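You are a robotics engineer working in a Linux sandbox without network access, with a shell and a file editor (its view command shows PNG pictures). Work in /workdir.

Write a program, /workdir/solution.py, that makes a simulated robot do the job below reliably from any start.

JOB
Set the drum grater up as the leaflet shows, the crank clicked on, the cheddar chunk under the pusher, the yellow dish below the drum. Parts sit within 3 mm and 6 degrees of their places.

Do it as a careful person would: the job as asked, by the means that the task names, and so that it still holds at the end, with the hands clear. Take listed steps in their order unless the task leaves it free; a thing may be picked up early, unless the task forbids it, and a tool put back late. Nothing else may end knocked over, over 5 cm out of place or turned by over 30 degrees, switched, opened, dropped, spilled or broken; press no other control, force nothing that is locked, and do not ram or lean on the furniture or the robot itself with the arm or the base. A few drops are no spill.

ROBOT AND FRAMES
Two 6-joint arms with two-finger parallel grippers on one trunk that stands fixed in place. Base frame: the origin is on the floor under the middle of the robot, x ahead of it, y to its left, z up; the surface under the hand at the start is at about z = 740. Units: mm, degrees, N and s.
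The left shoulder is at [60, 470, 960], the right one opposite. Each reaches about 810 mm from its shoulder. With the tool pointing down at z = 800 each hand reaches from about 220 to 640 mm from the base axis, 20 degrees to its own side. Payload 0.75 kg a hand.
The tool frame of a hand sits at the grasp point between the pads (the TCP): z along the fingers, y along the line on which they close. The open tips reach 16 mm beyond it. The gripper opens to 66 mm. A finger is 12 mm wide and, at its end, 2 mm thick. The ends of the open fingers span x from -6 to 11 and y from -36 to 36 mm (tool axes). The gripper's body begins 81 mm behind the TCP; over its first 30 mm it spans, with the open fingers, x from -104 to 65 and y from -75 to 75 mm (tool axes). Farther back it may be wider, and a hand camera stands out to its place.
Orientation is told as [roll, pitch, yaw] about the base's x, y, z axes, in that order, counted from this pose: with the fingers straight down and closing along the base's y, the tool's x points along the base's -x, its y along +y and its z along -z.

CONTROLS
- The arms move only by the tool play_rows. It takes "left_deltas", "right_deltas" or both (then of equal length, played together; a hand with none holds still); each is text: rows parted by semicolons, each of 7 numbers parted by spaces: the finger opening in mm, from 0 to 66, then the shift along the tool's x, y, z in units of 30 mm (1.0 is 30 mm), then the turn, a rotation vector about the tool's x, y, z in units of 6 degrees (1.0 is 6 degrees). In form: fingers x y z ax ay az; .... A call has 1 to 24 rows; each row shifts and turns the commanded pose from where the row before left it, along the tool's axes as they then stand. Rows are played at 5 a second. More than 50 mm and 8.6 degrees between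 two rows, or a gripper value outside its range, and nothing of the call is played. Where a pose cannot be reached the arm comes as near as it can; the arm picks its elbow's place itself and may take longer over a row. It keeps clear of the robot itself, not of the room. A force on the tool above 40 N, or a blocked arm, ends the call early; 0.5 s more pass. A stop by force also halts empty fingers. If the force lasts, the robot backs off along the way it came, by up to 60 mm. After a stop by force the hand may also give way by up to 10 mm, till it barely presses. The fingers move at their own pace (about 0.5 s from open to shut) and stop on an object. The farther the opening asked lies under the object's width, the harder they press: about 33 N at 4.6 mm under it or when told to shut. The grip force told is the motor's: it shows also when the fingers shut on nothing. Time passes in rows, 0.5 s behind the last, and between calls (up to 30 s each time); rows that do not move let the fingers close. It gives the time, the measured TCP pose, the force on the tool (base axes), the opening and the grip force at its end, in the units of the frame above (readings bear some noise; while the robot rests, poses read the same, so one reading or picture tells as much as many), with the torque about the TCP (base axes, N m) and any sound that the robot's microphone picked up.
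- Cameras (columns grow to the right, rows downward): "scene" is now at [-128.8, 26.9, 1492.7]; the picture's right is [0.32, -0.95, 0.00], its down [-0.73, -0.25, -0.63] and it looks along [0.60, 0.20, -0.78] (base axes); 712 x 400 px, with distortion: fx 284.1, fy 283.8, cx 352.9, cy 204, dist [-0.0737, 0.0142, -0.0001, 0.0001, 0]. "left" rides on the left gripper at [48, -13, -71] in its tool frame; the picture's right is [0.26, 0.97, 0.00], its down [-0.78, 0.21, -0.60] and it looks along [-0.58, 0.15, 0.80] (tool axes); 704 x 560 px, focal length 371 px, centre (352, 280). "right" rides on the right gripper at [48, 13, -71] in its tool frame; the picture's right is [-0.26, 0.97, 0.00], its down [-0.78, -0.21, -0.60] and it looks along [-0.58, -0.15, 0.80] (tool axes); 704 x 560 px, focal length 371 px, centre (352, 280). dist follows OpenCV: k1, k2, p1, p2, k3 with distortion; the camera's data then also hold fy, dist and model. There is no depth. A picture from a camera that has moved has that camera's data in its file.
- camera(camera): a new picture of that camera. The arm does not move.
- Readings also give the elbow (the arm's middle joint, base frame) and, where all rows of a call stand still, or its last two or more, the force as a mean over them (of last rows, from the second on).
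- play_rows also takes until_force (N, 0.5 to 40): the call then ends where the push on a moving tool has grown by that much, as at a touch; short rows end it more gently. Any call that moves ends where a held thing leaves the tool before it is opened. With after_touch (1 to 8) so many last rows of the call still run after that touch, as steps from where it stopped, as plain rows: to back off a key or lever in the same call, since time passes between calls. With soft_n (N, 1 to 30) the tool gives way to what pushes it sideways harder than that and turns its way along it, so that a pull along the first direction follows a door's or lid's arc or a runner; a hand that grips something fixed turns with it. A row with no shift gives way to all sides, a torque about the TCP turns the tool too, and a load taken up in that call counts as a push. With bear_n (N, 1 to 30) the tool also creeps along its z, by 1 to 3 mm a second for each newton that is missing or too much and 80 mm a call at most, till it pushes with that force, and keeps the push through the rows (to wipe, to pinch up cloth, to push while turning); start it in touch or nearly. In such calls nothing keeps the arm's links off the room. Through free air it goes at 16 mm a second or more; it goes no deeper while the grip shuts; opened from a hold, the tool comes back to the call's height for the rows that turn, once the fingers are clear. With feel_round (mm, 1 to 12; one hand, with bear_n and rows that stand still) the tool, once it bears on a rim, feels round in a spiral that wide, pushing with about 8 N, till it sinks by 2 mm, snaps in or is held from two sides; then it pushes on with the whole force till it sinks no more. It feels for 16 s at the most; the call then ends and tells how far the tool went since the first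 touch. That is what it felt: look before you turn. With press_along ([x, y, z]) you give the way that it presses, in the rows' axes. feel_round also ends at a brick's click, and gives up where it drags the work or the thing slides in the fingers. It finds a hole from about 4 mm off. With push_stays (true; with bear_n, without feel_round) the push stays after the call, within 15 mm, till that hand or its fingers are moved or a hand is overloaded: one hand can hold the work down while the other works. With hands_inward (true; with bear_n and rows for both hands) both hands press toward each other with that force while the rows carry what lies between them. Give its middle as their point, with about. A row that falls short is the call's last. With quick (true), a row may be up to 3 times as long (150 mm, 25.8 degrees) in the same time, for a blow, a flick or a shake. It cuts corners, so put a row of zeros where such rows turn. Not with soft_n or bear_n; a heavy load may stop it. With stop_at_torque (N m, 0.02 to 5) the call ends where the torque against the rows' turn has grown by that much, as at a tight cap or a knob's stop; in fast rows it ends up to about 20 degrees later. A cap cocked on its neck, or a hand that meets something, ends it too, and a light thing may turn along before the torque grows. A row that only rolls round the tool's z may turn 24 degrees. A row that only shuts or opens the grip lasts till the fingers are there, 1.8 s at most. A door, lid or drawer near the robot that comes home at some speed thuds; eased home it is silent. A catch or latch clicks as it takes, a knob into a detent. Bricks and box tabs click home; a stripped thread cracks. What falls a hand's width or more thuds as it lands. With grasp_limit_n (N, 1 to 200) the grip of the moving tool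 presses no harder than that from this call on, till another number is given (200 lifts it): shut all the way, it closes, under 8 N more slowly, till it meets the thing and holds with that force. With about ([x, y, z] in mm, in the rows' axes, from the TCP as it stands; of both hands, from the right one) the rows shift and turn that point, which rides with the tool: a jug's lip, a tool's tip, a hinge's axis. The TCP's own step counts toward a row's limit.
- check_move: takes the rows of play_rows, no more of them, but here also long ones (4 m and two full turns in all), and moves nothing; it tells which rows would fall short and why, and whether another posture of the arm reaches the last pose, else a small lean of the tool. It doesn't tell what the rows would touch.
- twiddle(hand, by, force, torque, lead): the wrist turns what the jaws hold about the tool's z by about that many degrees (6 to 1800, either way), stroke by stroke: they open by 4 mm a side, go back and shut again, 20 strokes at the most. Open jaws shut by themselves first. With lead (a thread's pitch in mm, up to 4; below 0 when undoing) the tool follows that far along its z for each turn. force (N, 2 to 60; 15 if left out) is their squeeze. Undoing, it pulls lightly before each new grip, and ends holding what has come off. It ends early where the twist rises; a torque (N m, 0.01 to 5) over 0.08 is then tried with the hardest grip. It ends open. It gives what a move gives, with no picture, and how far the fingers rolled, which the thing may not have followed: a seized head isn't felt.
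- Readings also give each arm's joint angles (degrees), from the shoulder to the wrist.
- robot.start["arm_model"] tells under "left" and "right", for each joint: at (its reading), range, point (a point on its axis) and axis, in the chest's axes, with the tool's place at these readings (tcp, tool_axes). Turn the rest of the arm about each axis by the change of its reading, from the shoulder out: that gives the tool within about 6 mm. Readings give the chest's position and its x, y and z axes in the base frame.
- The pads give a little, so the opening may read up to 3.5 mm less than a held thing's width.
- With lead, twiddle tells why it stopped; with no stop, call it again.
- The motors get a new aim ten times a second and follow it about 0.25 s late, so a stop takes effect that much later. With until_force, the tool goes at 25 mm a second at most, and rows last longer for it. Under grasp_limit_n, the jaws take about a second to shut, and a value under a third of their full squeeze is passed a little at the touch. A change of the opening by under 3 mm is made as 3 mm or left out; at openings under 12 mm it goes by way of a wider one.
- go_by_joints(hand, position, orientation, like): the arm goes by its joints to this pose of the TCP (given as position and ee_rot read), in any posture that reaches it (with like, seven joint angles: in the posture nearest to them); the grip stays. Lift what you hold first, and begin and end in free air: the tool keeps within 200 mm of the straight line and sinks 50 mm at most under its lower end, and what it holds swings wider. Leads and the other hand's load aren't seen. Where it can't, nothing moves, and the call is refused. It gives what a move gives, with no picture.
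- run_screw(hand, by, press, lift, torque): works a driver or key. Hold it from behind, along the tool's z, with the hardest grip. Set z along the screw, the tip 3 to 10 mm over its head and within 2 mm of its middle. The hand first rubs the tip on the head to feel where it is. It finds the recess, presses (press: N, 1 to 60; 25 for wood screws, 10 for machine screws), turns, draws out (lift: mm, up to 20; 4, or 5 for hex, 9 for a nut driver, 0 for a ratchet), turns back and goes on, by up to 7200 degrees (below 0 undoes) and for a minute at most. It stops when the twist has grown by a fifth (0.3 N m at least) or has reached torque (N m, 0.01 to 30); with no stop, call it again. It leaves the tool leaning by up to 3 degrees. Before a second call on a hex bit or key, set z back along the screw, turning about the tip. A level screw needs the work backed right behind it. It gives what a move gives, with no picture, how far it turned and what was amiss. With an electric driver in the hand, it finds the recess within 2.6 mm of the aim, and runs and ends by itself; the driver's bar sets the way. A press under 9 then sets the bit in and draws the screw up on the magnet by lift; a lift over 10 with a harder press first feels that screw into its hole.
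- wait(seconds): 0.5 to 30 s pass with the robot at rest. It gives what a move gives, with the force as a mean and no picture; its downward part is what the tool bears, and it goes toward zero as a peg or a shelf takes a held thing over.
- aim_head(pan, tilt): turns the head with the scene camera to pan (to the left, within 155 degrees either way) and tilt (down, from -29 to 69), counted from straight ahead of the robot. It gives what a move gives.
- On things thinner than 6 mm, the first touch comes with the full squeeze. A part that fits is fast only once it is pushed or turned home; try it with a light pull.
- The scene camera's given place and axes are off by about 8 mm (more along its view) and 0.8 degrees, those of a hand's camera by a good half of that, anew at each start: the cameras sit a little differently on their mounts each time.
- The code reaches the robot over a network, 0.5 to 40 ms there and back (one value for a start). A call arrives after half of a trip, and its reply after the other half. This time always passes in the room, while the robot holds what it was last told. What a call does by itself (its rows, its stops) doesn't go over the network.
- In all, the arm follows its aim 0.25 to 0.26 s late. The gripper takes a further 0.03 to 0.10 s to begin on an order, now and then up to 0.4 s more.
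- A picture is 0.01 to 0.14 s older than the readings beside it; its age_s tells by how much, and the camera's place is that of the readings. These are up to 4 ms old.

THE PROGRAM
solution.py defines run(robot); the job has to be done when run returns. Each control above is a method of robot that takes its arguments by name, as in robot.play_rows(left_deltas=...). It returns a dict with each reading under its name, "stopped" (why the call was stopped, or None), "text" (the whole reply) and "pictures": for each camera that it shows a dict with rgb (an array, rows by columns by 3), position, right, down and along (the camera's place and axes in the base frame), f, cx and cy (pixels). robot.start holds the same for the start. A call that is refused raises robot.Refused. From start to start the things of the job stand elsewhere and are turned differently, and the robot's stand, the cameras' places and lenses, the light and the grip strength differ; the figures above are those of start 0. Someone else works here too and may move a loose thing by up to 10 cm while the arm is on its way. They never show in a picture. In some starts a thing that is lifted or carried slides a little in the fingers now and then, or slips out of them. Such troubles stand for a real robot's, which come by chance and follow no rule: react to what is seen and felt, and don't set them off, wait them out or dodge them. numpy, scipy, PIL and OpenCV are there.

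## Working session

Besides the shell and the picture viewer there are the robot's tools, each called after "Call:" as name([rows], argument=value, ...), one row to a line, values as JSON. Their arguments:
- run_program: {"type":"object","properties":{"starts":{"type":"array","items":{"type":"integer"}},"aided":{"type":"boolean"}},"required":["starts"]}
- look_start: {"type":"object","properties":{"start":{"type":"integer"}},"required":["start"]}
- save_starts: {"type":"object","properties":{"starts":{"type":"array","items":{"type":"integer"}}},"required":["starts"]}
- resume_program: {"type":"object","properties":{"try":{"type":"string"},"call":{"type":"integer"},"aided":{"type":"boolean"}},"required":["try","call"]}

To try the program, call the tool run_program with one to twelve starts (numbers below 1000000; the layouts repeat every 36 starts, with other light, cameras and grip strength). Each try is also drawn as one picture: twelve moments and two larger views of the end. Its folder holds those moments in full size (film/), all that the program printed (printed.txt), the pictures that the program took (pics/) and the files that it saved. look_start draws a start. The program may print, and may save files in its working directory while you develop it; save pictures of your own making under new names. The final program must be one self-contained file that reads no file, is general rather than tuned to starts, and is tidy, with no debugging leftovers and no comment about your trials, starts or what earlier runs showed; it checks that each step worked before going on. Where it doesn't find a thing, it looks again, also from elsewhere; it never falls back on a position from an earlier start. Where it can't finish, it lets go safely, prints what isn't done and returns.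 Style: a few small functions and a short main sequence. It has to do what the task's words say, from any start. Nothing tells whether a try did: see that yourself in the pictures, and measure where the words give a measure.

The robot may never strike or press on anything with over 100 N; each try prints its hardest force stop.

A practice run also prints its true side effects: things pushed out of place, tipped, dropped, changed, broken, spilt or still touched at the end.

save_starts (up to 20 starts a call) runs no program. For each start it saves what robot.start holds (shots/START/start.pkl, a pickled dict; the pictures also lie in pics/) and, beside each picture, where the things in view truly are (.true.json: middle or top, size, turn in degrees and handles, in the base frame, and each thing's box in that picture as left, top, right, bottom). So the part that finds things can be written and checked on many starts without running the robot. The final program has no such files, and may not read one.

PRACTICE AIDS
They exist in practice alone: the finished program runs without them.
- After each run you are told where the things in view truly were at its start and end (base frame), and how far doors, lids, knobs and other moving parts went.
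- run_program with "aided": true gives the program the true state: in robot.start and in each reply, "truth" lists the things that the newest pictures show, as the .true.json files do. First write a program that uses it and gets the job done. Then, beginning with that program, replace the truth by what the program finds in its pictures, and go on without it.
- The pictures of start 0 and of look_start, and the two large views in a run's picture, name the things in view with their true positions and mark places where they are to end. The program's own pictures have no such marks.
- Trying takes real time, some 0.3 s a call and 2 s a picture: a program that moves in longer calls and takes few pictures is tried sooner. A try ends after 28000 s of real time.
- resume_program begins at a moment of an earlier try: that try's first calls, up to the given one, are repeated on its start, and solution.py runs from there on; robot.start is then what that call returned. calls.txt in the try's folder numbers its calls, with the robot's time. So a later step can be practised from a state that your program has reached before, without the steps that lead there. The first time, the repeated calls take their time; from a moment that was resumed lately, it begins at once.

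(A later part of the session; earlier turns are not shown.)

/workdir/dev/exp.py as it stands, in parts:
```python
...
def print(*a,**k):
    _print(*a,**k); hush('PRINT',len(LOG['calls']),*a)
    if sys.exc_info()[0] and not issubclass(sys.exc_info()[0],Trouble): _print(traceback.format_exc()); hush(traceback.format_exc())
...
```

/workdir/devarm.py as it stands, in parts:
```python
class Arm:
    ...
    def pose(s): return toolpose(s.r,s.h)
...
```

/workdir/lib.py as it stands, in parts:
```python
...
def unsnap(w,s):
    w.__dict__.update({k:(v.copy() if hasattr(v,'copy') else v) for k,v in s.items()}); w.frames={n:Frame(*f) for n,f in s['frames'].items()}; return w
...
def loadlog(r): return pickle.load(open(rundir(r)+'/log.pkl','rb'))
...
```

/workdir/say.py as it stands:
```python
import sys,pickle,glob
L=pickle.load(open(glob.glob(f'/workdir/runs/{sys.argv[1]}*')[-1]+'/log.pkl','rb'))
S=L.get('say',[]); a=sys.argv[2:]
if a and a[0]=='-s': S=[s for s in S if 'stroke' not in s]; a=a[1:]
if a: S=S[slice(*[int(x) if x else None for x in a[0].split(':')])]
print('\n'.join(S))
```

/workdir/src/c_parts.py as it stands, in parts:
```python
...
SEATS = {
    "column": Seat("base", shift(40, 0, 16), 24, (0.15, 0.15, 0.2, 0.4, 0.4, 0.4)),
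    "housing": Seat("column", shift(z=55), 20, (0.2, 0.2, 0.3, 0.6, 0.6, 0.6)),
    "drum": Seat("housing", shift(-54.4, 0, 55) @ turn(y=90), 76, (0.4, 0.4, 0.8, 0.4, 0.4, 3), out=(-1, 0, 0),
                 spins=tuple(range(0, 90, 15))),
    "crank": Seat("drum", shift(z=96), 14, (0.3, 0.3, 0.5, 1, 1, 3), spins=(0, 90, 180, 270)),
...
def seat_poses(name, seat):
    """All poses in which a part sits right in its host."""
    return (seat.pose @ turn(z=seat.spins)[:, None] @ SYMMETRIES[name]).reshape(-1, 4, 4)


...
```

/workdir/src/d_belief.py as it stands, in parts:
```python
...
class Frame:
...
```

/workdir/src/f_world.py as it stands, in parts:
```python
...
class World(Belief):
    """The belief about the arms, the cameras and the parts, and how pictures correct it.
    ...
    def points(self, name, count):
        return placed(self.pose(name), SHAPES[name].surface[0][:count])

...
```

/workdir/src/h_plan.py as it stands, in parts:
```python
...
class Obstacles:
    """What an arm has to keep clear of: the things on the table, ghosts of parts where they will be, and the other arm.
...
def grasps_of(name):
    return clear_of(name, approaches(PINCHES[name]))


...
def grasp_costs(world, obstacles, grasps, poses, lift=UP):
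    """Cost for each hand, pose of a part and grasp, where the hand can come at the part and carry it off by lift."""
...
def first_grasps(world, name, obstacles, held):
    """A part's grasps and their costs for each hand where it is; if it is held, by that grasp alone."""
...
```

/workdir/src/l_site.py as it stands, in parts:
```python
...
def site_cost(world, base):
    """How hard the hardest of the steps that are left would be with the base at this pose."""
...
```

```bash
cd /workdir && python3 say.py 053_start222 -s | cut -c1-260 | sed -n 90,125p; cat dry.py | head -40; cat drydbg.py | head -40; cat devlib.py | head -40
```

```text
 [403] hold cheddar False 15.6 q0.77 -1.9 -0.2 13.1 -0.2 2.2 -0.2
plan cheddar left 126 tilt 55 62 w 38 sk 0 at -0.3 -17.3 43.3 to [488. 216. 740.]
  turn crank lead 3122
parts {'base': ('roo', 596, 75, 740), 'housing': ('col', 589, 36, 811), 'dish': ('roo', 348, 188, 740), 'drum': ('hou', 597, 90, 866), 'crank': ('dru', 583, -4, 866), 'cheddar': ('roo', 457, 122, 740), 'pusher': ('roo', 393, 293, 740), 'column': ('bas', 589, 3
[431 t=975] == survey
plan cheddar left 0 tilt 44 45 w 38 sk 0 at -0.0 -7.1 35.8 to [589.  36. 894.]
 [440] hold cheddar True 37.8 q0.75 1.5 -0.3 -1.9 -0.1 1.9 0.1
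 [444] hold cheddar True 37.8 q0.82 1.6 -0.4 -0.9 0.1 1.1 -0.0
[444 t=1023] == fetched cheddar
 [448] lined 0.1 0.3 28.2 0.3 -0.2 -0.3 sd 0.5 0.3 0.3 0.3 0.7 0.3
 [456] hold cheddar True 37.8 q0.83 1.6 -0.5 -0.5 0.1 2.7 -0.1
 [460] seated cheddar -0.1 -0.1 -1.1 5.4 1.7 -0.5
[460 t=1046] == cheddar
plan chute right 80 tilt 14 15 w 48.9 sk 0 at 0.0 1.9 50.6 to [362.   0. 740.]
 [474] hold chute True 48.0 q0.88 -0.1 -0.0 -0.4 0.2 0.2 -0.2
 [476] hold chute True 48.0 q0.89 -0.2 -0.1 -0.5 0.2 0.3 -0.2
[481 t=1086] == down
plan chute left 1 tilt 60 60 w 48.9 sk 0 at 0.0 2.0 34.6 to [589.  35. 900.]
 [492] hold chute True 48.0 q0.84 -0.7 -0.0 0.4 -0.0 0.7 0.0
 [495] hold chute True 48.0 q0.86 -0.7 -0.0 0.7 -0.2 0.5 -0.0
[495 t=1117] == fetched chute
 [500] lined -2.0 4.2 47.0 -0.5 0.2 -0.4 sd 0.5 0.4 0.2 0.4 0.3 0.5
 [510] hold chute True 48.0 q0.90 -0.5 -0.0 0.6 -0.1 0.7 -0.0
 [514] seated chute 0.1 -0.2 -0.0 0.0 -0.0 -0.3
[514 t=1146] == chute
plan pusher left 1 tilt 59 60 w 52.0 sk 0 at 0.0 9.3 62.9 to [589.  35. 936.]
 [526] hold pusher True 50.7 q0.96 -1.3 -0.0 2.5 0.0 -1.7 -0.3
 [530] hold pusher True 50.7 q0.96 -1.5 0.0 2.9 -0.1 -1.5 -0.3
[530 t=1188] == fetched pusher
 [534] lined 0.9 1.1 32.0 0.3 -0.1 0.0 sd 0.4 0.3 0.3 0.3 0.4 0.4
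 [541] hold pusher True 50.7 q0.94 -1.4 0.0 2.7 -0.0 -1.8 -0.2
 [545] seated pusher 0.1 0.2 -0.8 2.9 0.2 0.2
[545 t=1210] == pusher
plan dish left 8 tilt 31 31 w 4 sk 0 at -8.2 40.2 37.5 to [604. 124. 756.]
 [557] hold dish True 4.7 q0.84 -0.9 0.3 0.1 -0.3 -0.0 -0.1
 [559] hold dish True 4.3 q0.89 -0.3 0.6 0.1 -0.4 4.1 -0.1
# offline dry run: python3 dry.py layouts...
from lib import *
import traceback
W=pickle.load(open('/workdir/W.pkl','rb'))
def mkworld(s):
    d=W[s]; w=World(); w.set_arms(dict(PARK),{h:66 for h in SIDES})
    for n,p in d['parts'].items(): w.add_part(n,p,[.3]*6)
    w.fixtures,w.margins=d['fixtures'],d['margins']
    if not len(d['leaflets']): w.fixtures=np.r_[w.fixtures,placed(shift({24:660,33:755}[s],20,740)@turn(z=-90),SHAPES['leaflet'].surface[0][::2])]
    return w
class Fake(Rig):
    def __init__(s,w): s.world=w; s.grasps={}; s.clicked=False; s.last_pinch=[]; s.arms={h:Arm(w.joints[h]) for h in SIDES}; s.newest=None; s.calls=0; s.rows=0
    def play(s,rows,**o):
        s.calls+=1; s.rows+=len(next(iter(rows.values())))
        s.world.set_arms({h:s.arms[h].goal for h in rows},{h:(s.arms[h].opening or s.grasps[h].width) for h in rows}); s.clicked|=len(rows)==2
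    def check_free(s,side): pass
    def picture(s,c,shot=None):
        import types; s.calls+=1; s.newest=types.SimpleNamespace(joints=s.world.joints,gaps=s.world.gaps)
World.track=lambda *a,**k: .9
World.read_turn=lambda *a: 99
G=sys.modules['lib'].__dict__; LOG=[]
def wrap(n,f):
    g=G[n]
    def h(*a,**k):
        try: r=g(*a,**k)
        except Trouble as e: LOG.append(f'!{n}' if n in('fetch','drag','turn_drum','hold_drum') else ''); raise
        LOG.append(f(r,*a,**k)); return r
    G[n]=h
def sock(M): return f"{(M@shift(40))[0,3]:.0f},{(M@shift(40))[1,3]:.0f},{np.degrees(np.arctan2(M[1,0],M[0,0])):.0f}"
wrap('pick',lambda r,rig,n,h,g: n[:3]+h[0].upper()); wrap('set_aside',lambda *a:'>'); wrap('drag',lambda r,rig,w:f"DRAG({sock(rig.world.pose('base'))})"); wrap('turn_drum',lambda *a:'TURN'); wrap('fetch',lambda *a:''); wrap('hold_drum',lambda *a:'')
if __name__=='__main__':
  for s in map(int,sys.argv[1:]):
    LOG.clear(); rig=Fake(mkworld(s)); t=time.time(); s0=sock(rig.world.pose('base'))
    try: prepare(rig); LOG.append('|'); assemble(rig); res='ok'
    except Trouble as e: res=f'FAIL {e} @'+'/'.join(f.name for f in traceback.extract_tb(e.__traceback__)[1:] if f.name!='h')
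    print(s,s0,res,' '.join(filter(None,LOG)).replace(' >','>'),f'calls {rig.calls} {time.time()-t:.0f}s',flush=True)
from dry import *
import dry
def dbg(n):
    g=G[n]
    def h(world,name,*a,**k):
        try: r=g(world,name,*a,**k); T=world.pose(name)@r.grasp.pose; print(n,name,r.side,r.index,'tilt',np.degrees(np.arccos(-T[2,2].clip(-1,1))).round(),'skew',r.grasp.skew,'w',r.grasp.width,r.pose[:3,3].round()); return r
        except Stuck:
            print('STUCK',n,name); os.path.exists(f'stuck_{n}.pkl') or pickle.dump((snapw(world),name,a),open(f'stuck_{n}.pkl','wb')); raise
    G[n]=h
def snapw(w): return dict({k:v for k,v in w.__dict__.items() if k!='frames'},frames={n:(f.parent,f.slot,f.rest,f.error) for n,f in w.frames.items()})
import pickle as pk
def dump(o,f): 
    w,name,a=o; a=[vars(x) if isinstance(x,Grasp) else list(x) if not isinstance(x,(np.ndarray,type(None))) else x for x in a]; pk._dump((w,name,a),f)
pickle.dump=dump
dbg('plan_transfer'); dbg('plan_aside')
rig=Fake(mkworld(int(sys.argv[1])))
try: prepare(rig); assemble(rig)
except Trouble as e: print(e)
import numpy as np, pickle, json, cv2
from scipy.spatial.transform import Rotation as Rot
R0=np.diag([-1.,1,-1])
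def rpy2R(r): return Rot.from_euler('xyz',r,degrees=True).as_matrix()@R0
def R2rpy(R): return Rot.from_matrix(R@R0).as_euler('xyz',degrees=True)
def rv(v): return Rot.from_rotvec(v,degrees=True).as_matrix()
def unit(v): v=np.asarray(v,float); return v/np.linalg.norm(v)
def T(R=np.eye(3),p=(0,0,0)):
    M=np.eye(4); M[:3,:3]=R; M[:3,3]=p; return M
inv=np.linalg.inv
SIDE={'left':1,'right':-1}
def shoulder(h): return np.array([60,470*SIDE[h],960.])
def fk(h,q,all=False):
    s=-SIDE[h]
    A=T(rv([0,0,s*q[0]])@rv([0,q[1],0]),shoulder(h))
    B=A@T(rv([0,q[3]-90,0]),[60,0,300])
    C=B@T(rv([s*q[4],0,0])@rv([0,q[5],0]),[300,0,0])
    D=C@T(rv([s*q[6],0,0])@np.array([[0,0,1.],[0,1,0],[-1,0,0]]),[200,0,0])
    return (A,B,C,D) if all else D
def ik(h,M):
    s=-SIDE[h]; w=M[:3,3]-200*M[:3,2]-shoulder(h)
    a=np.degrees(np.arctan2(w[1],w[0])); r=np.hypot(w[0],w[1]); d=np.linalg.norm(w); L=np.hypot(60,300)
    if d>L+300-1 or d<60: return None
    el=np.degrees(np.arctan2(w[2],r)); al=np.degrees(np.arccos((L*L+d*d-9e4)/(2*L*d))); be=np.degrees(np.arccos((9e4+d*d-L*L)/(600*d)))
    q2=90-el-al-11.31; pit=be-el; q4=pit+90-q2
    Rb=rv([0,0,a])@rv([0,pit,0]); W=Rb.T@M[:3,:3]@np.array([[0,0,1.],[0,1,0],[-1,0,0]]).T
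    e=Rot.from_matrix(W).as_euler('XYX',degrees=True)
    return np.array([s*a,q2,0,q4,s*e[0],e[1],s*e[2]])
def mount(h):
    s=SIDE[h]
    al=unit([-0.5792,0.1552*s,0.8]); ri=unit([0.2588*s,0.9659,0]); dn=np.cross(al,ri)
    return T(np.c_[ri,dn,al],[48,-13*s,-71])
def campose(p): return T(np.c_[p['right'],p['down'],p['along']],p['position'])
def toolpose(r,h): return T(rpy2R(r[h+'_ee_rot']),r[h+'_position'])
def lookat(h,cam,tgt,pix=(352,150),roll=0):
    """tool pose with camera at cam, target at pixel pix, the picture's down pointing up/away"""
    d=unit(np.subtract(tgt,cam)); c=unit([(pix[0]-352)/370.8,(pix[1]-280)/370.8,1])
    rad=np.subtract(cam,shoulder(h)); rad[2]=0
    up=unit(np.array([0,0,1.])+0.7*unit(rad)) if d[2]<-0.8 else np.array([0,0,1.])
    x=unit(np.cross(up,d)); A=np.c_[x,np.cross(d,x),d]@rv([0,0,roll])
```

```bash
cd /workdir && cat lib.py | head -30; cat > st1.py <<'EOF'
from lib import *
import glob
L=pickle.load(open(glob.glob('/workdir/runs/053_start222/log.pkl')[0],'rb'))
def load(m):
    w=World(); s=m['world']; w.__dict__.update({k:(v.copy() if hasattr(v,'copy') else v) for k,v in s.items()}); w.frames={n:Frame(*f) for n,f in s['frames'].items()}; w.fixtures=m['fixtures'].astype(float); return w
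import matplotlib; matplotlib.use('Agg')
EOF
python3 -c "import matplotlib" ; cat src/g_finding.py | sed -n 1,330p
```

```text
import glob,time,pickle,json,sys,os
for _f in sorted(glob.glob('/workdir/src/[a-y]_*.py')): exec(compile(open(_f).read(),_f,'exec'))
np.set_printoptions(precision=2,suppress=True,linewidth=200)
NAMES={'grater base':'base','grater housing':'housing','shredding drum':'drum','grater column':'column','cheddar chunk':'cheddar','food pusher':'pusher','feed chute':'chute','yellow dish':'dish','grater crank':'crank'}
def truthpose(t):
    n=NAMES[t['name']]; c=np.array(t['centre'])
    if n=='crank': return shift(*c)@turn(z=t['yaw'])@turn(x=t['tilt'])@shift(-33.5,0,-23)
    return shift(c[0],c[1],740)@turn(z=t['yaw'])
def rtool(r,h):
    M=shift(*r[h+'_position']); M[:3,:3]=Rotation.from_euler('xyz',r[h+'_ee_rot'],degrees=True).as_matrix()@np.diag([-1.,1,-1]); return M
def rq(r): return {h:inverse(inv(SHOULDERS[h])@rtool(r,h)) for h in SIDES},{h:r[h+'_finger_gap'] for h in SIDES}
def campose(p): return axes(p['right'],p['down'],p['along'],p['position'])
def draw(world,pic,names=None,sc=1,rot=False):
    im=cv2.resize(pic.rgb[...,::-1].copy(),None,fx=sc,fy=sc,interpolation=cv2.INTER_CUBIC)
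    for n in names or world.parts:
        v=world.pose(n,pic.camera); p,d=world.edges_in(pic,n,v,250)
        for u in pic.project(placed(v,p)): cv2.circle(im,tuple(np.round(((u+.5)*sc-.5)*16).astype(int)),12,(255,0,255),-1,cv2.LINE_AA,4)
    return im[::-1,::-1].copy() if rot else im
def layout(s):
    th={}
    for c in ('scene','left','right'):
        for t in json.load(open(f'/workdir/shots/{s}/pics/000_{c}.true.json'))['things']: th[t['name']]=t
    return th
def unsnap(w,s):
    w.__dict__.update({k:(v.copy() if hasattr(v,'copy') else v) for k,v in s.items()}); w.frames={n:Frame(*f) for n,f in s['frames'].items()}; return w
def rundir(r): return glob.glob(f'/workdir/runs/{r}*')[-1] if '/' not in r else r
def loadlog(r): return pickle.load(open(rundir(r)+'/log.pkl','rb'))
def loadpic(r,L,k):
    p=L['pics'][k]; w=unsnap(World(),p['world']); rgb=cv2.imread(picfile(r,L,k))[...,::-1].copy()
    pic=Picture(p['camera']+' camera',dict(p['shot'],rgb=rgb),w.joints,w.gaps); pic.n=p['n']; return w,pic
# -------------------------------------------------------------------------------------------------------------- finding

COLOURS = {  # mean and spread of a picture's tones, counted from those of the table
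    "wood": ((-0.05, -0.02, 0), (0.3, 0.14, 0.03)), "any": ((-0.5, -0.1, -0.05), (0.8, 0.6, 0.25)),
    "teal": ((-0.3, -1.05, 0.25), (0.5, 0.35, 0.13)), "yellow": ((-0.15, 0.45, 0.27), (0.4, 0.25, 0.1)),
    "orange": ((-0.25, 0.6, 0.17), (0.5, 0.35, 0.1)), "white": ((0.15, -0.45, -0.055), (0.4, 0.25, 0.03)),
    "steel": ((-0.3, -0.13, -0.04), (0.3, 0.2, 0.035)), "clear": ((-0.3, -0.33, 0), (0.3, 0.17, 0.035))}
SIGHTS = (turn(z=137.508 * np.arange(200)) @ turn(y=np.degrees(np.arccos(np.linspace(-0.995, 0.995, 200)))))
CELL = 6
TOP_X, TOP_Y = np.arange(200, 860, CELL), np.arange(-420, 620, CELL)
TOP = grid(TOP_X, TOP_Y, TABLE)
IN_REACH = (TOP[:, 0] < 770) & (np.hypot(TOP[:, 0] - 60, np.abs(TOP[:, 1]) - 470) < 790)
FOUND = 0.5
SEARCH_ORDER = "base", "housing", "dish", "drum", "cheddar", "pusher", "column", "crank", "chute"


@cache
def aspects(name):
    """For each line of sight to a part: points on its edges, their directions, points on its faces, their colours."""
    shape, found = SHAPES[name], []
    surface, faces = (values[:250] for values in shape.surface)
    colours = np.array([list(COLOURS).index(colour) for colour in shape.colours[faces]])
    for view in inv(shift(*shape.centre) @ SIGHTS @ shift(z=-300 - 3 * shape.radius)):
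        points, directions = outline(shape, view, 120)
        edges = np.linspace(0, len(points) - 1, 44).astype(int)
        spots = np.resize(np.flatnonzero(~behind_faces(placed(view, surface), placed(view, shape.faces))), 20)
        found.append((points[edges], directions[edges], surface[spots], colours[spots]))
    return [np.array(values) for values in zip(*found)]


@cache
def tumbles_of(name):
    """Grounded poses with every side of a part up, in one of which it lies if it has fallen against something."""
    poses = []
    for pose in inv(SIGHTS):
        if all((SYMMETRIES[name][:, :3, :3] @ pose[2, :3] @ known[2, :3]).max() < 0.98 for known in poses):
            poses.append(grounded(name, pose))
    return np.array(poses)


def turned(name, rest):
    """A part's rest at all the turns about the vertical in which it looks different."""
    period = 360 / (rest[2, :3] @ SYMMETRIES[name][:, :3, :3] @ rest[2, :3] > 0.99).sum()
    count = round(period / min(700 / SHAPES[name].radius, 15))
    return turn(z=np.arange(count) * period / count) @ rest


def top_cells(points):
    """Which of the places on the table's top lie under the points."""
    cells = np.clip(np.rint((points - TOP[0])[..., :2] / CELL), 0, [len(TOP_X) - 1, len(TOP_Y) - 1])
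    return cells.astype(int) @ [len(TOP_Y), 1]


def pooled(results):
    """Weighted mean of the values from several views, drawn toward zero where few of them count."""
    return sum(values * weights for values, weights in results) / (sum(weights for _, weights in results) + 0.5)


def spread_out(points, costs, count, spacing):
    """The cheapest points that keep some distance from each other."""
    chosen = []
    while len(chosen) < count and np.isfinite(costs).any():
        chosen.append(points[np.argmin(costs)])
        costs = np.where(norm(points - chosen[-1], axis=1) < spacing, np.inf, costs)
    return np.reshape(chosen, (-1, 3))


def table_edge(wood, inward):
    """How far each place lies inside the straight edge, facing about this way, that best parts wood from the rest."""
    depths = turn(z=inward + np.arange(-6, 6.1, 0.5))[:, :3, 0] @ TOP.T
    order = np.argsort(-depths)
    angle, rank = np.unravel_index(wood[order].cumsum(1).argmax(), order.shape)
    return depths[angle] - depths[angle, order[angle, rank]]


def past_robot(world, picture):
    """Which pixels show neither the fingers nor an arm."""
    free, eye = np.ones(picture.rgb.shape[:2], np.uint8), inv(world.pose(picture.camera))
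    for side in SIDES:
        if picture.camera.startswith(side):
            for face in placed(world.pose(side, picture.camera), fingers(world.gaps[side], 2.5).faces):
                cv2.fillConvexPoly(free, picture.project(face).astype(np.int32), 0)
            continue
        for ball, radius in zip(placed(eye, world.balls(side)), BALL_RADII + 8):
            if ball[2] > 2 * radius:
                cv2.circle(free, picture.project(ball).astype(int).tolist(), int(radius * picture.f / ball[2]), 0, -1)
    return free


def tints_of(tones):
    """For each colour, how likely each pixel is to have that rather than the table's or any other."""
    odds = []
    for mean, spread in np.float32(list(COLOURS.values())):
        odds.append(np.exp(-0.5 * cv2.transform(np.square((tones - mean) / spread), np.ones((1, 3)))) / spread.prod())
    odds = np.array([3 * odds[0], *odds[1:]])
    return odds / (odds[0] + odds[1] + odds * (np.arange(len(odds)) > 1)[:, None, None] + 1e-9)


class View:
    """A picture of the table, with how well each pixel suits each colour and where the robot hides the table."""

    def __init__(self, world, picture):
        self.picture = picture
        self.open = self.clear = past_robot(world, picture)[None]
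        middle = placed(inv(world.pose(picture.camera)), grid(np.arange(340, 640, 10), np.arange(-170, 360, 10), TABLE))
        wood = picture.read(picture.tones[None], 0, picture.project(middle[self.shows(middle)]))
        self.tints = tints_of(picture.tones - np.median(wood if len(wood) > 20 else picture.tones.reshape(-1, 3), 0))

    def mask(self, things):
        """From now on, leaves out the pixels that show these things, which are given with their poses in the camera."""
        self.clear = self.open.copy()
        for name, view in things:
            corners = placed(view, SHAPES[name].corners)
            if corners[:, 2].min() > 20:
                hull = cv2.convexHull(self.picture.project(corners).astype(np.int32))
                cv2.fillConvexPoly(self.clear[0], hull, 0)
                cv2.polylines(self.clear[0], [hull], True, 0, 9)

    def shows(self, points):
        """Which points, given in the camera's frame, fall on pixels that show neither the robot nor masked things."""
        return self.picture.covers(points) & (self.picture.read(self.clear, 0, self.picture.project(points)) > 0)

    def blobs(self, name, points):
        """How much more the pixels at some points suit a part's colours than those round them."""
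        tints = self.tints[[list(COLOURS).index(colour) for colour in set(SHAPES[name].colours)]].max(0)
        size = int(0.8 * SHAPES[name].radius * self.picture.f / np.median(points[:, 2]).clip(300))
        contrast = cv2.blur(tints, (size, size)) - cv2.blur(tints, (4 * size, 4 * size))
        return self.picture.read(contrast[None], 0, self.picture.project(points))

    def likeness(self, name, views, nudges):
        """How well a thing's edges and colours match at each pose with each nudge, and the share of it that shows."""
        picture, centres = self.picture, placed(views, SHAPES[name].centre[None])
        sights = (np.einsum("nab,na->nb", views[:, :3, :3], centres[:, 0]) @ SIGHTS[:, :3, 2].T).argmax(1)
        points, directions, spots, colours = (values[sights] for values in aspects(name))
        steps = picture.project(centres + nudges) - picture.project(centres)

        def matches(maps, layers, seen):
            shown = self.shows(seen)
            values = maps.take(picture.index(layers, picture.project(seen))[:, None]
                               + np.rint(steps).clip(-99, 99).astype(int) @ [[1], [picture.size[0]]], mode="clip")
            return (values @ shown[..., None])[..., 0] / (shown.sum(1, keepdims=True) + 1), shown.mean(1, keepdims=True)

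        edges, share = matches(picture.edge_maps[1], edge_layers(picture.edge_pixels(views, points, directions)[1]),
                               placed(views, points))
        return edges + 0.5 * matches(self.tints, colours, placed(views, spots))[0], share


class Survey:
    """Pictures of the table from several places, and the search for things in them."""

    def __init__(self, world, pictures, spots):
        self.world, self.spots, self.leaflets = world, spots, np.zeros((0, 4, 4))
        self.views = [View(world, picture) for picture in world.replay(pictures)]

    def eyes(self, count=None, but=()):
        """The first views, with the leaflets and all but some parts masked, each with the room's pose in its camera."""
        world, eyes = self.world, []
        things = [(name, world.pose(name)) for name in world.parts if name not in but]
        things += [("leaflet", pose) for pose in self.leaflets]
        for picture, view in zip(world.replay([view.picture for view in self.views[:count]]), self.views):
            eyes.append((view, inv(world.pose(picture.camera))))
            view.mask([(name, eyes[-1][1] @ pose) for name, pose in things])
        return eyes

    def vacant(self, points, margin=5):
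        """Which points lie neither under a leaflet nor behind it."""
        across, behind, _ = placed(inv(self.leaflets), points).T
        return ((np.abs(across) > 210 + margin) | (behind < -margin)).all(-1)

    def track(self, world, name, count=None):
        """Fits a part to the first views and gives the mean quality, which is drawn down if few of them show it."""
        fits = [world.track(name, picture) for picture in world.replay([view.picture for view in self.views[:count]])]
        fits = [fit for fit in fits if fit is not None]
        return (sum(fits) + 0.15) / (len(fits) + 0.5)

    def places(self, name, eyes, height, count, room):
        """Places on the table, with so much room round them, where a part's colours stand out at this height."""
        centres, taken = TOP + [0, 0, height], Obstacles(self.world, self.world.borne_by(name))
        hints = pooled([(view.blobs(name, seen := placed(eye, centres)), view.shows(seen)) for view, eye in eyes])
        return spread_out(TOP, -hints * IN_REACH * self.vacant(TOP) * (taken.distance(centres) > room), count, 22)

    def guesses(self, name, eyes, propped):
        """Batches of poses that are worth a trial."""
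        if name == "leaflet":
            feet = grid(np.arange(580, 820, 35), np.arange(-250, 900, 35), TABLE)
            return [shift(*feet[self.vacant(feet, 150)].T) @ turn(z=angle) for angle in np.arange(-130, -50, 2.5)]
        centre = SHAPES[name].centre[None]
        if propped:
            places = self.places(name, eyes, placed(tumbles_of(name), centre)[..., 2].mean() + 5, 8, 0)
            return [(shift(*places.T)[:, None] @ turned(name, rest)).reshape(-1, 4, 4) for rest in tumbles_of(name)]
        return [shift(*place) @ turned(name, rest) for rest in rests_of(name)
                for place in self.places(name, eyes, placed(rest, centre)[0, 2], self.spots, 12)]

    def candidates(self, name, eyes, propped):
        """A few unlike poses in which a thing matches the views best."""
        shape, poses, scores, best = SHAPES[name], [], [], []
        nudges = grid(*[np.arange(-12, 13, 6)] * 2, [2, 15]) if propped else grid(*[np.arange(-15, 16, 5)] * 2, 0)
        for batch in self.guesses(name, eyes, propped):
            merit = pooled([view.likeness(name, eye @ batch, nudges @ eye[:3, :3].T) for view, eye in eyes])
            poses.append(shift(*nudges[merit.argmax(1)].T) @ batch)
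            scores.append(merit.max(1))
        poses, scores = np.concatenate(poses), np.concatenate(scores)
        least, probes = 0.8 * scores.max(), shape.centre + 0.5 * shape.radius * np.eye(3)
        while len(best) < (16 if propped else 6) and scores.max() > least:
            best.append(poses[scores.argmax()])
            for twin in placed(best[-1] @ SYMMETRIES[name], probes):
                scores[norm(placed(poses, probes) - twin, axis=2).max(1) < 8 + 0.2 * shape.radius] = 0
        return best

    def polish(self, name, eyes, pose, sigma):
        """The pose, within sigma of the given one, whose edges all views together show best."""
        middle, sights = shift(*placed(pose, SHAPES[name].centre[None])[0]), []
        for view, eye in eyes:
            points, directions = outline(SHAPES[name], eye @ pose, 90)
            if (shown := view.shows(placed(eye @ pose, points))).any():
                sights.append((view.picture, eye @ middle, points[shown], directions[shown], shown.mean()))

        def score(steps, wide):
            poses = steps @ inv(middle) @ pose
            return pooled([(picture.edge_support(at @ poses, points, directions, wide).mean(1), share)
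                           for picture, at, points, directions, share in sights])

        return middle @ se3(search_twist(score, np.diag(np.square(sigma)), 600)) @ inv(middle) @ pose

    def locate(self, name, searched=None, checked=None, propped=False):
        """The quality of a thing's best fit and a copy of the world with it; so many views are searched and checked."""
        eyes = self.eyes(searched, self.world.borne_by(name) + ["base", "dish"] * propped)
        sigma, fits = np.array([5, 5, 5, 8, 8, 8] if propped else [4, 4, 0.5, 0.5, 0.5, 7]), [(0, None)]
        for pose in self.candidates(name, eyes, propped):
            for share in () if searched else (1, 0.5):
                pose = self.polish(name, eyes, pose, share * sigma)
            trial = deepcopy(self.world)
            trial.add_part(name, pose, [1] * 6)
            trial.loosen(name, [15, 15, 1, 1, 1, 5] if searched else 0.5 * sigma, trial.middle(name))
            trial.stand(name, 4)
            fits.append((self.track(trial, name, checked), trial))
        return max(fits, key=lambda fit: fit[0])

    def find_leaflets(self):
        self.leaflets = self.leaflets[:0]
        for _ in range(2):
            quality, found = self.locate("leaflet", 1, 1)
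            if quality < FOUND:
                return
            self.leaflets = np.r_[self.leaflets, [found.pose("leaflet")]]

    def map_table(self):
        """Notes how far each place is from the table's edge, and what stands on the table besides the parts."""
        world, heights = self.world, np.array([0, 7, 15, 23, 31])
        cells = TOP + np.outer(heights, [0, 0, 1])[:, None]
        shown = bare = 0
        for view, eye in self.eyes():
            picture, seen = view.picture, placed(eye, cells)
            counts = view.shows(seen)
            shown, bare = shown + counts, bare + (counts & (picture.read(view.tints, 0, picture.project(seen)) > 0.4))
        wood, (x, y, _) = bare[0] - 0.75 * shown[0], TOP.T
        world.margins = np.minimum(table_edge(wood * ((x < 360) & (np.abs(y - 80) < 230)), 0),
                                   table_edge(wood * ((y < -100) & (np.abs(x - 470) < 180)), 90))
        clutter = cells[1:][(shown[1:] >= 3) & (bare[1:] == 0) & (world.margins > 20)]
        world.fixtures = np.concatenate([clutter, *placed(self.leaflets, SHAPES["leaflet"].surface[0][::2])])

    def confirm(self, name):
        """How well a part fits where it was; from a good fit the world learns."""
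        trial = deepcopy(self.world)
        if trial.frames[name].parent == "room":
            trial.set_down(name, within=4)
        elif name == "crank":
            trial.read_turn(name, [view.picture for view in self.views])
        elif not trial.sits(name):
            trial.doubt(name)
        quality = self.track(trial, name)
        if quality > FOUND:
            self.world.adopt(trial)
        return quality

    def search(self, name, least, propped):
        """Takes a part to be where it fits best, if that fit is good enough; gives its quality, or else zero."""
        quality, found = self.locate(name, None if self.world.parts else 1, propped=propped)
        if quality > least + 0.1 * propped:
            self.world.adopt(found)
            return quality
        return 0

    def find_parts(self):
        """Confirms the known parts and searches for the others; gives those that are nowhere to be seen."""
        world, doubts = self.world, {}
        self.find_leaflets()
        for name in SEARCH_ORDER:
            quality = self.confirm(name) if name in world.parts else 0
            if quality > FOUND:
                continue
            if name in world.parts and world.frames[name].parent != "room":
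                self.search(name, max(FOUND + 0.1, quality + 0.25), False)
            elif quality := self.search(name, FOUND, False):
                doubts[name] = quality
            elif name == "base":
                return [name]
            else:
                world.forget(name)
                doubts[name] = FOUND - 0.05
        for name, quality in doubts.items():
            if quality < 0.62 and name != "base":
                self.search(name, quality, True)
        self.find_leaflets()
        self.map_table()
        return [name for name in SEARCH_ORDER if name not in world.parts]

Traceback (most recent call last):
  File "<string>", line 1, in <module>
    import matplotlib
ModuleNotFoundError: No module named 'matplotlib'
```

```bash
cd /workdir && cat > st1.py <<'EOF'
from lib import *
L=loadlog('053_start222')
ms=[m for m in L['marks'] if m['label'] in('survey','stuck')]
ims=[]
for m in (ms[0],ms[3]):
    w=unsnap(World(),m['world']); w.fixtures=m['fixtures'].astype(float)
    im=np.full((700,700,3),255,np.uint8)
    px=lambda p:(int((500-p[1])*0.8),int((900-p[0])*0.8))
    for p in w.fixtures: cv2.circle(im,px(p),1,(0,0,255) if p[2]<775 else (255,150,0),-1)
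    for n in w.parts:
        for p in w.points(n,300): cv2.circle(im,px(p),1,(0,120,0),-1)
    ims.append(im)
    print(m['label'],m['n'],len(w.fixtures),site_cost(w,w.pose('base')))
    seat=SEATS['column']; host=w.pose('base'); poses=seat_poses('column',seat); g=grasps_of('column'); around=Obstacles(w,['column'])
    print(' pick',first_grasps(w,'column',around,None)[1].min(1),'direct',grasp_costs(w,around,g[g.seats],host@poses,host[:3,:3]@seat.entry).min((1,2)))
cv2.imwrite('v/a.png',np.hstack(ims))
EOF
python3 st1.py
```

```text
survey 25 34741 1.1999832415193168
 pick [0.18 0.  ] direct [inf inf]
survey 89 33615 1.1996467968085072
 pick [0.16 0.  ] direct [0.27  inf]
```

View /workdir/v/a.png

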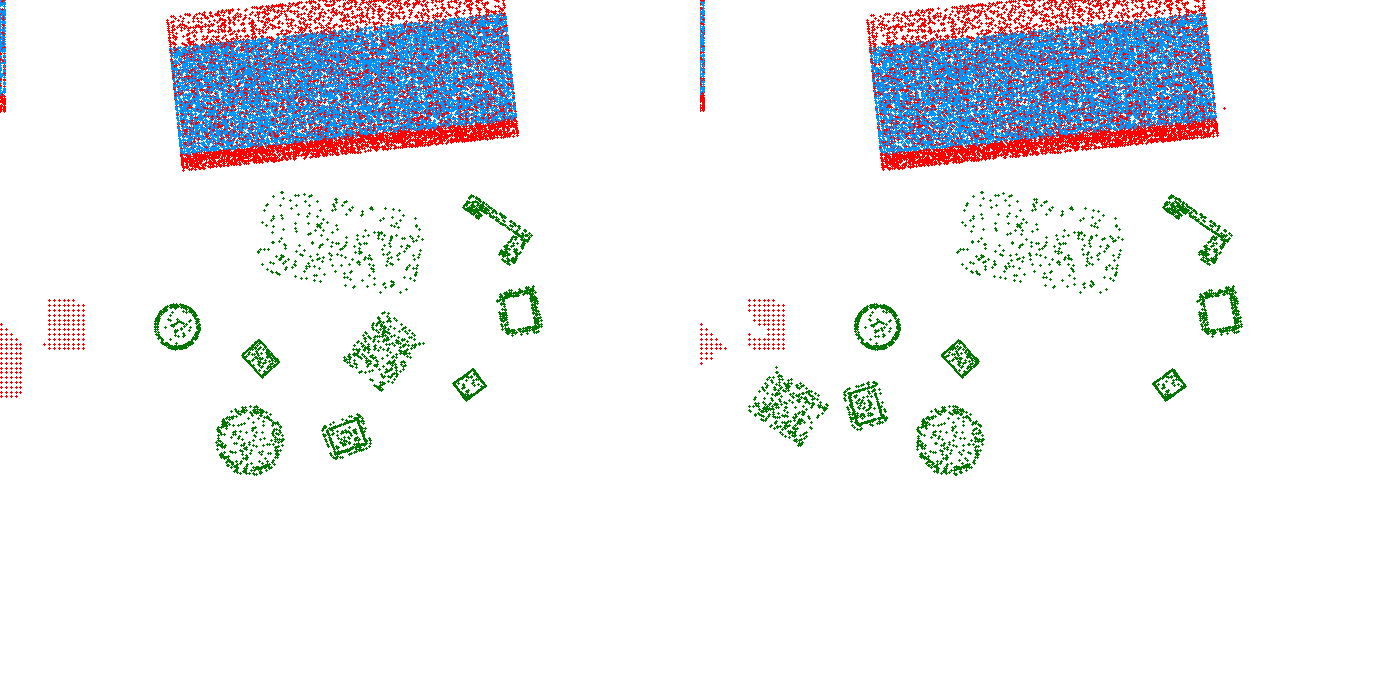

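```bash
cd /workdir && python3 - <<'EOF'
import glob,cv2,numpy as np,json
fs=sorted(glob.glob('runs/051_start222/pics/*.png'),key=lambda f:int(f.split('/')[-1].split('_')[0]))
print(len(fs))
sel=fs[10:175:5][:32]
ims=[]
for f in sel:
    im=cv2.resize(cv2.imread(f),(176,140),interpolation=cv2.INTER_AREA)[::-1,::-1].copy()
    cv2.putText(im,f.split('/')[-1][:-4],(2,12),0,0.4,(0,255,0),1); ims.append(im)
cv2.imwrite('v/a.png',np.vstack([np.hstack(ims[i:i+8]) for i in range(0,32,8)]))
EOF
```

```text
255
```

View /workdir/v/a.png

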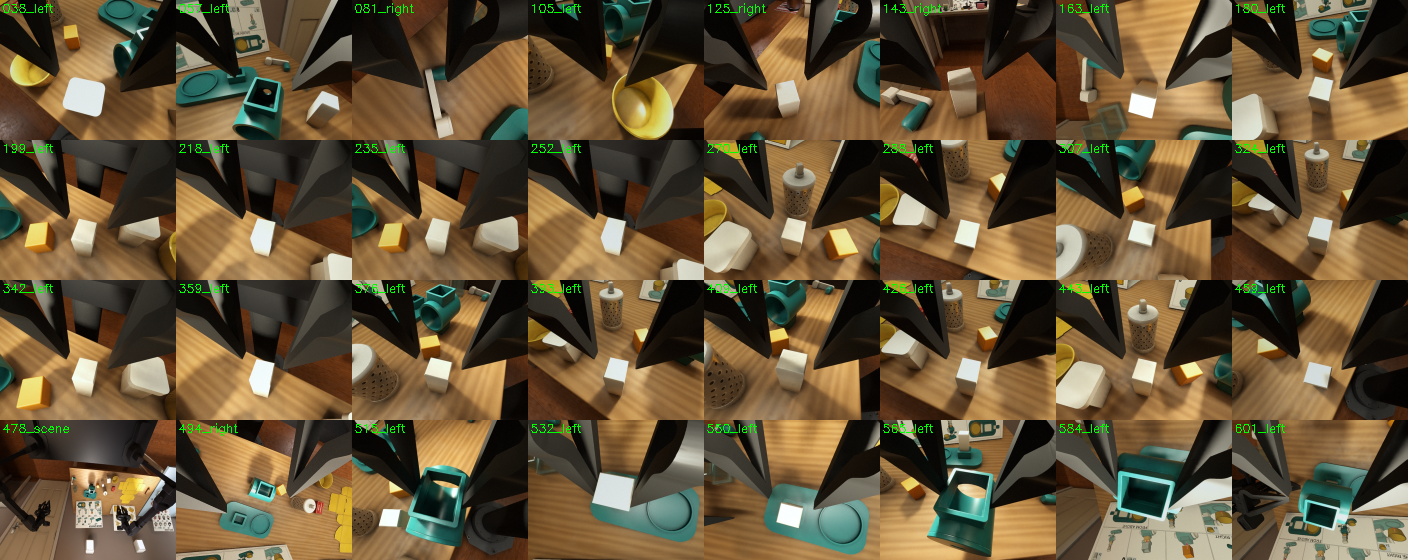

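```bash
cd /workdir && cat drops.py; ls runs | grep -E '163|165'; for r in $(ls runs | grep -E 'start(163|165)'); do echo "== $r"; python3 say.py $r -s | grep -B6 -A6 -m1 'left the tool' | cut -c1-200; done
```

```text
from lib import *
for r in sorted(glob.glob('/workdir/runs/0*')):
    if r.split('/')[-1]<sys.argv[1]: continue
    try: L=loadlog(r)
    except Exception: continue
    C={n:(name,kw,x) for n,name,kw,x in L['calls']}
    for n,(name,kw,x) in C.items():
        if 'left the tool' in (x.get('stopped') or ''):
            side='left' if 'left hand' in x['stopped'] else 'right'
            p=[p for p in L['pics'] if p['n']<n][-1]; w=unsnap(World(),p['world']); held=w.held_by(side)
            m=n
            while m>0 and not (m in C and 'grasp_limit_n' in C[m][1]): m-=1
            if m==0: continue
            after=[k for k in L['marks'] if k['n']>n and k['label']=='survey']
            print(r.split('/')[-1],n,side,held,x['stopped'][11:17],'dt',round(x['t']-C[m][2]['t'],1),'calls since grip',n-m,'grip',C[m][2][side+'_grip_force'],'at',np.round(x[side+'_position']),'gap',x[side+'_finger_gap'],[l for l in x['text'].split('\n') if 'heard' in l], 'lands',[(n2,unsnap(World(),after[0]['world']).pose(n2)[:3,2:].T.round(1).tolist()) for n2 in [held] if held and after])
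035_start163
036_start163
037_start163
038_start165
039_start165
040_start165
== 035_start163
== 036_start163
== 037_start163
== 038_start165
== 039_start165
== 040_start165Traceback (most recent call last):
  File "/workdir/say.py", line 2, in <module>
    L=pickle.load(open(glob.glob(f'/workdir/runs/{sys.argv[1]}*')[-1]+'/log.pkl','rb'))
                  ~~~~^^^^^^^^^^^^^^^^^^^^^^^^^^^^^^^^^^^^^^^^^^^^^^^^^^^^^^^^^^^^^^^^
FileNotFoundError: [Errno 2] No such file or directory: '/workdir/runs/038_start165/log.pkl'
Traceback (most recent call last):
  File "/workdir/say.py", line 2, in <module>
    L=pickle.load(open(glob.glob(f'/workdir/runs/{sys.argv[1]}*')[-1]+'/log.pkl','rb'))
                  ~~~~^^^^^^^^^^^^^^^^^^^^^^^^^^^^^^^^^^^^^^^^^^^^^^^^^^^^^^^^^^^^^^^^
FileNotFoundError: [Errno 2] No such file or directory: '/workdir/runs/039_start165/log.pkl'
Traceback (most recent call last):
  File "/workdir/say.py", line 2, in <module>
    L=pickle.load(open(glob.glob(f'/workdir/runs/{sys.argv[1]}*')[-1]+'/log.pkl','rb'))
                  ~~~~^^^^^^^^^^^^^^^^^^^^^^^^^^^^^^^^^^^^^^^^^^^^^^^^^^^^^^^^^^^^^^^^
FileNotFoundError: [Errno 2] No such file or directory: '/workdir/runs/040_start165/log.pkl'
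```

```bash
cd /workdir && cat src/i_rig.py; grep -n "SHAPES = " -A28 src/c_parts.py | head -70; grep -n "def hand_balls" -A22 src/*.py
```

```text
# ------------------------------------------------------------------------------------------------------------------ rig

FRICTION = np.array([0.3, 0.15, 0.42, 0.05, 0.08, 0.22])
LOAD_FRICTION = np.array([0, 0.48, 0, 0, 0, 0])
COMPLIANCE = np.array([0.45, 0.22, 0.25, 1.1, 0.46, 1.5]) / 1000
PARK = {side: np.array([-15 * sign, -5, 95, 0, 85, 0]) for side, sign in SIDES.items()}


class Arm:
    """Writes postures as rows whose commands lead each joint by its load and its friction.

    Aim is the command that the goal calls for; told is the robot's own, with all that was added to make up shortfalls.
    """

    def __init__(self, q):
        self.opening = OPEN
        self.start_at(q)

    def start_at(self, q):
        self.rest_at(q)
        self.told = self.aim

    def rest_at(self, q):
        self.goal, self.lead, self.aim = q, np.zeros(6), forward(borne(q))

    def row(self, q, relax=False, load=0):
        """The row that leads to a posture, in which the joints are to bear some more torque."""
        self.lead = np.zeros(6) if relax else np.clip(self.lead + (q - self.goal) / 0.1, -1, 1)
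        friction = FRICTION + LOAD_FRICTION * np.abs(borne(q) - q)
        step = log6(inv(self.aim) @ forward(borne(q) + friction * self.lead + COMPLIANCE * load))
        step /= max(norm(step[:3]) / 48, norm(step[3:]) / 8.3, 1)
        self.goal, self.aim, self.told = q, self.aim @ se3(step), self.told @ se3(step)
        return " ".join(f"{value:.5f}" for value in (self.opening, *step / [30, 30, 30, 6, 6, 6]))


class Rig:
    """The robot's controls, kept in step with the world."""

    def __init__(self, robot):
        self.robot, self.world, self.grasps, self.last_pinch, self.clicked = robot, World(), {}, [], False
        self.read(robot.start)
        self.arms = {side: Arm(self.world.joints[side]) for side in SIDES}

    def read(self, reply):
        joints = {}
        for side in SIDES:
            roll, pitch, yaw = reply[f"{side}_ee_rot"]
            tool = shift(*reply[f"{side}_position"]) @ turn(z=yaw) @ turn(y=pitch) @ turn(x=roll) @ turn(y=180)
            joints[side] = inverse(inv(SHOULDERS[side]) @ tool)
        self.world.set_arms(joints, {side: reply[f"{side}_finger_gap"] for side in SIDES})
        self.reply = reply
        self.clicked |= "snap" in reply["text"] or "click" in reply["text"]

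    def held(self, name):
        """The grasp by which a part is held, or None."""
        return self.grasps.get(self.world.frames[name].parent)

    def picture(self, camera, shot=None):
        shot = shot or self.robot.camera(camera=camera)["pictures"][camera]
        if camera == "scene":
            self.world.frames["scene camera"].rest = axes(shot["right"], shot["down"], shot["along"], shot["position"])
        self.newest = Picture(f"{camera} camera", shot, self.world.joints, self.world.gaps)
        return self.newest

    def play(self, rows, **options):
        """Plays rows for one or both arms."""
        for first in range(0, len(next(iter(rows.values()))), 24):
            texts = {f"{side}_deltas": ";".join(lines[first:first + 24]) for side, lines in rows.items()}
            try:
                self.read(self.robot.play_rows(**texts, **options))
                fault = self.reply["stopped"] or ("out of reach" in self.reply["text"] and "a pose is out of reach")
            except self.robot.Refused as refusal:
                fault = refusal
            if fault:
                for side in rows:
                    self.arms[side].start_at(self.world.joints[side])
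                raise Trouble(fault)

    def follow(self, side, path, free=True):
        """Goes along the postures and stops; in free air, what the arm then falls short is made up by the next move."""
        arm = self.arms[side]
        self.play({side: [arm.row(q) for q in (*path, path[-1], path[-1])] + [arm.row(path[-1], relax=True)]})
        if free:
            arm.rest_at(self.world.joints[side])
            self.check_free(side)

    def check_free(self, side):
        """Eases off a hand that stays far behind its command, before it presses hard on what is in its way."""
        arm = self.arms[side]
        if apart(arm.aim, arm.told)[0] > 22:
            arm.aim = arm.told
            self.play({side: [arm.row(arm.goal, relax=True) for _ in range(4)]})
            raise Trouble(f"something holds up the {side} hand")

    def travel(self, side, goal):
        gap = self.world.gaps[side] if self.world.held_by(side) else max(self.world.gaps[side], self.arms[side].opening)
        self.follow(side, spaced(route(self.world, side, goal, gap)))

    def line(self, side, tool, step):
        """Postures on the straight way from where an arm is told to be to a tool pose."""
        start = self.world.tool_at(side, self.arms[side].goal)
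        distance, angle = apart(start, tool)
        count = int(max(distance, 3 * angle) / step) + 1
        path = self.world.joints_for(side, between(start, tool, np.arange(1, count + 1) / count))
        if joint_room(path).min() < min(-3, joint_room(self.arms[side].goal) - 1):
            raise Trouble(f"the {side} arm cannot reach")
        return path

    def slide(self, side, tool, step=10, free=True):
        self.follow(side, self.line(side, tool, step), free)

    def settle(self, side, tool, within=0.7, tries=5):
        """Slides to a tool pose and corrects till the readings are that near."""
        for _ in range(tries):
            distance, angle = apart(self.world.pose(side), tool)
            if max(distance, angle) < within:
                return
            self.slide(side, tool)

    def grip(self, side, opening, **options):
        arm = self.arms[side]
        arm.opening = opening
        self.play({side: [arm.row(arm.goal) for _ in range(2)]}, **options)


3:SHAPES = {
4-    "base": Shape(
5-        ("teal", block(100, 52, 29.8, 0, 15.8, steps=7)),
6-        ("teal", lathe([(40, 15.8), (40, 19), (36.6, 19), (36.6, 15.8)], shift(-50))),
7-        ("teal", loft([(22.1, 20.2, 3.6, 15.8), (22.1, 20.2, 3.6, 40), (15.2, 13.2, 0, 40), (15.2, 13.2, 0, 15.8)],
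8-                      shift(40)))),
9-    "housing": Shape(
10-        ("teal", lathe([(28.4, -40), (32.9, -40), (32.9, 40), (8.4, 40), (8.4, 36), (28.4, 36), (28.4, -40)],
11-                       shift(z=55) @ turn(y=90))),
12-        ("teal", loft([(24.8, 20.8, 2.7, 77), (24.8, 20.8, 2.7, 101), (20.9, 16.8, 0, 101), (20.9, 16.8, 0, 77)])),
13-        ("teal", loft([(0, 0, 0, 21), (15.3, 13.3, 0, 21), (15.3, 13.3, 0, 0), (20.8, 19, 2.6, 0),
14-                       (20.8, 19, 2.6, 31)]))),
15-    "dish": Shape(("yellow", lathe([(0, 0), (32.7, 0), (34.8, 2.2), (43.2, 42), (42.2, 42.8), (41.3, 43), (40.5, 42.7),
16-                                    (39.9, 41.9), (32.6, 4.5), (0, 4.5)], steps=10))),
17-    "drum": Shape(
18-        ("white", lathe([(25, 14.8), (25, 0), (27.8, 0), (27.8, 14.8), (25, 14.8)])),
19-        ("steel", lathe([(25, 84.2), (25, 14.8), (27.8, 14.8), (27.8, 84.2)])),
20-        ("white", lathe([(0, 84.2), (27.9, 84.2), (27.9, 88.8), (26.2, 90.4), (0, 90.4)])),
21-        ("white", lathe([(7.4, 90.4), (7.4, 95.9), (0, 95.9)], steps=5)),
22-        ("white", loft([(4.7, 4.7, 0, 95.9), (4.7, 4.7, 0, 109), (3.8, 3.8, 0, 110), (0, 0, 0, 110)]))),
23-    "crank": Shape(
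24-        ("white", loft([(0, 0, 0, 15), (5.4, 5.4, 0, 15), (5.4, 5.4, 0, 0), (12.1, 12.1, 8, 0), (12.1, 12.1, 8, 18.9),
25-                        (0, 0, 0, 18.9)], steps=5)),
26-        ("white", block(36.75, 9.1, 8.5, 0, 9, shift(41.75), steps=5)),
27-        ("teal", lathe([(8.35, 9), (11.4, 40.3), (8.1, 46), (0, 46)], shift(68.2), steps=6))),
28-    "cheddar": Shape(("orange", block(18.4, 14.2, 0, 0, 42))),
29-    "pusher": Shape(("white", block(20.2, 16.05, 0, 0, 56.2)), ("white", block(26, 22, 7.35, 56.2, 66))),
30-    "column": Shape(("white", loft([(0, 0, 0, 0), (14, 12, 0, 0), (15, 13, 0, 1), (15, 13, 0, 74), (14, 12, 0, 75),
31-                                    (0, 0, 0, 75)]))),
src/b_shapes.py:84:def hand_balls(gap):
src/b_shapes.py-85-    """Centres of balls that fill the hand, in the tool's frame."""
src/b_shapes.py-86-    finger = FINGER_BALLS[:, :3] + np.multiply.outer(gap, [0, 0.5, 0])[..., None, :]
src/b_shapes.py-87-    palm = np.broadcast_to(PALM_BALLS[:, :3], finger.shape[:-2] + (len(PALM_BALLS), 3))
src/b_shapes.py-88-    return np.concatenate([finger, finger * [1, -1, 1], palm], -2)
src/b_shapes.py-89-
src/b_shapes.py-90-
src/b_shapes.py-91-def arm_balls(q, gap):
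src/b_shapes.py-92-    """Centres of balls that fill the hand and the arm, in the shoulder's frame."""
src/b_shapes.py-93-    links = link_poses(q)
src/b_shapes.py-94-    return np.concatenate([placed(links[..., 5, :, :] @ FLANGE, hand_balls(gap)),
src/b_shapes.py-95-                           placed(links[..., 2, :, :], np.outer(np.arange(6), [50, 0, 0])),
src/b_shapes.py-96-                           placed(links[..., 1, :, :], np.outer(np.arange(1, 6), [0, 0, 58]))], -2)
src/b_shapes.py-97-
src/b_shapes.py-98-
```

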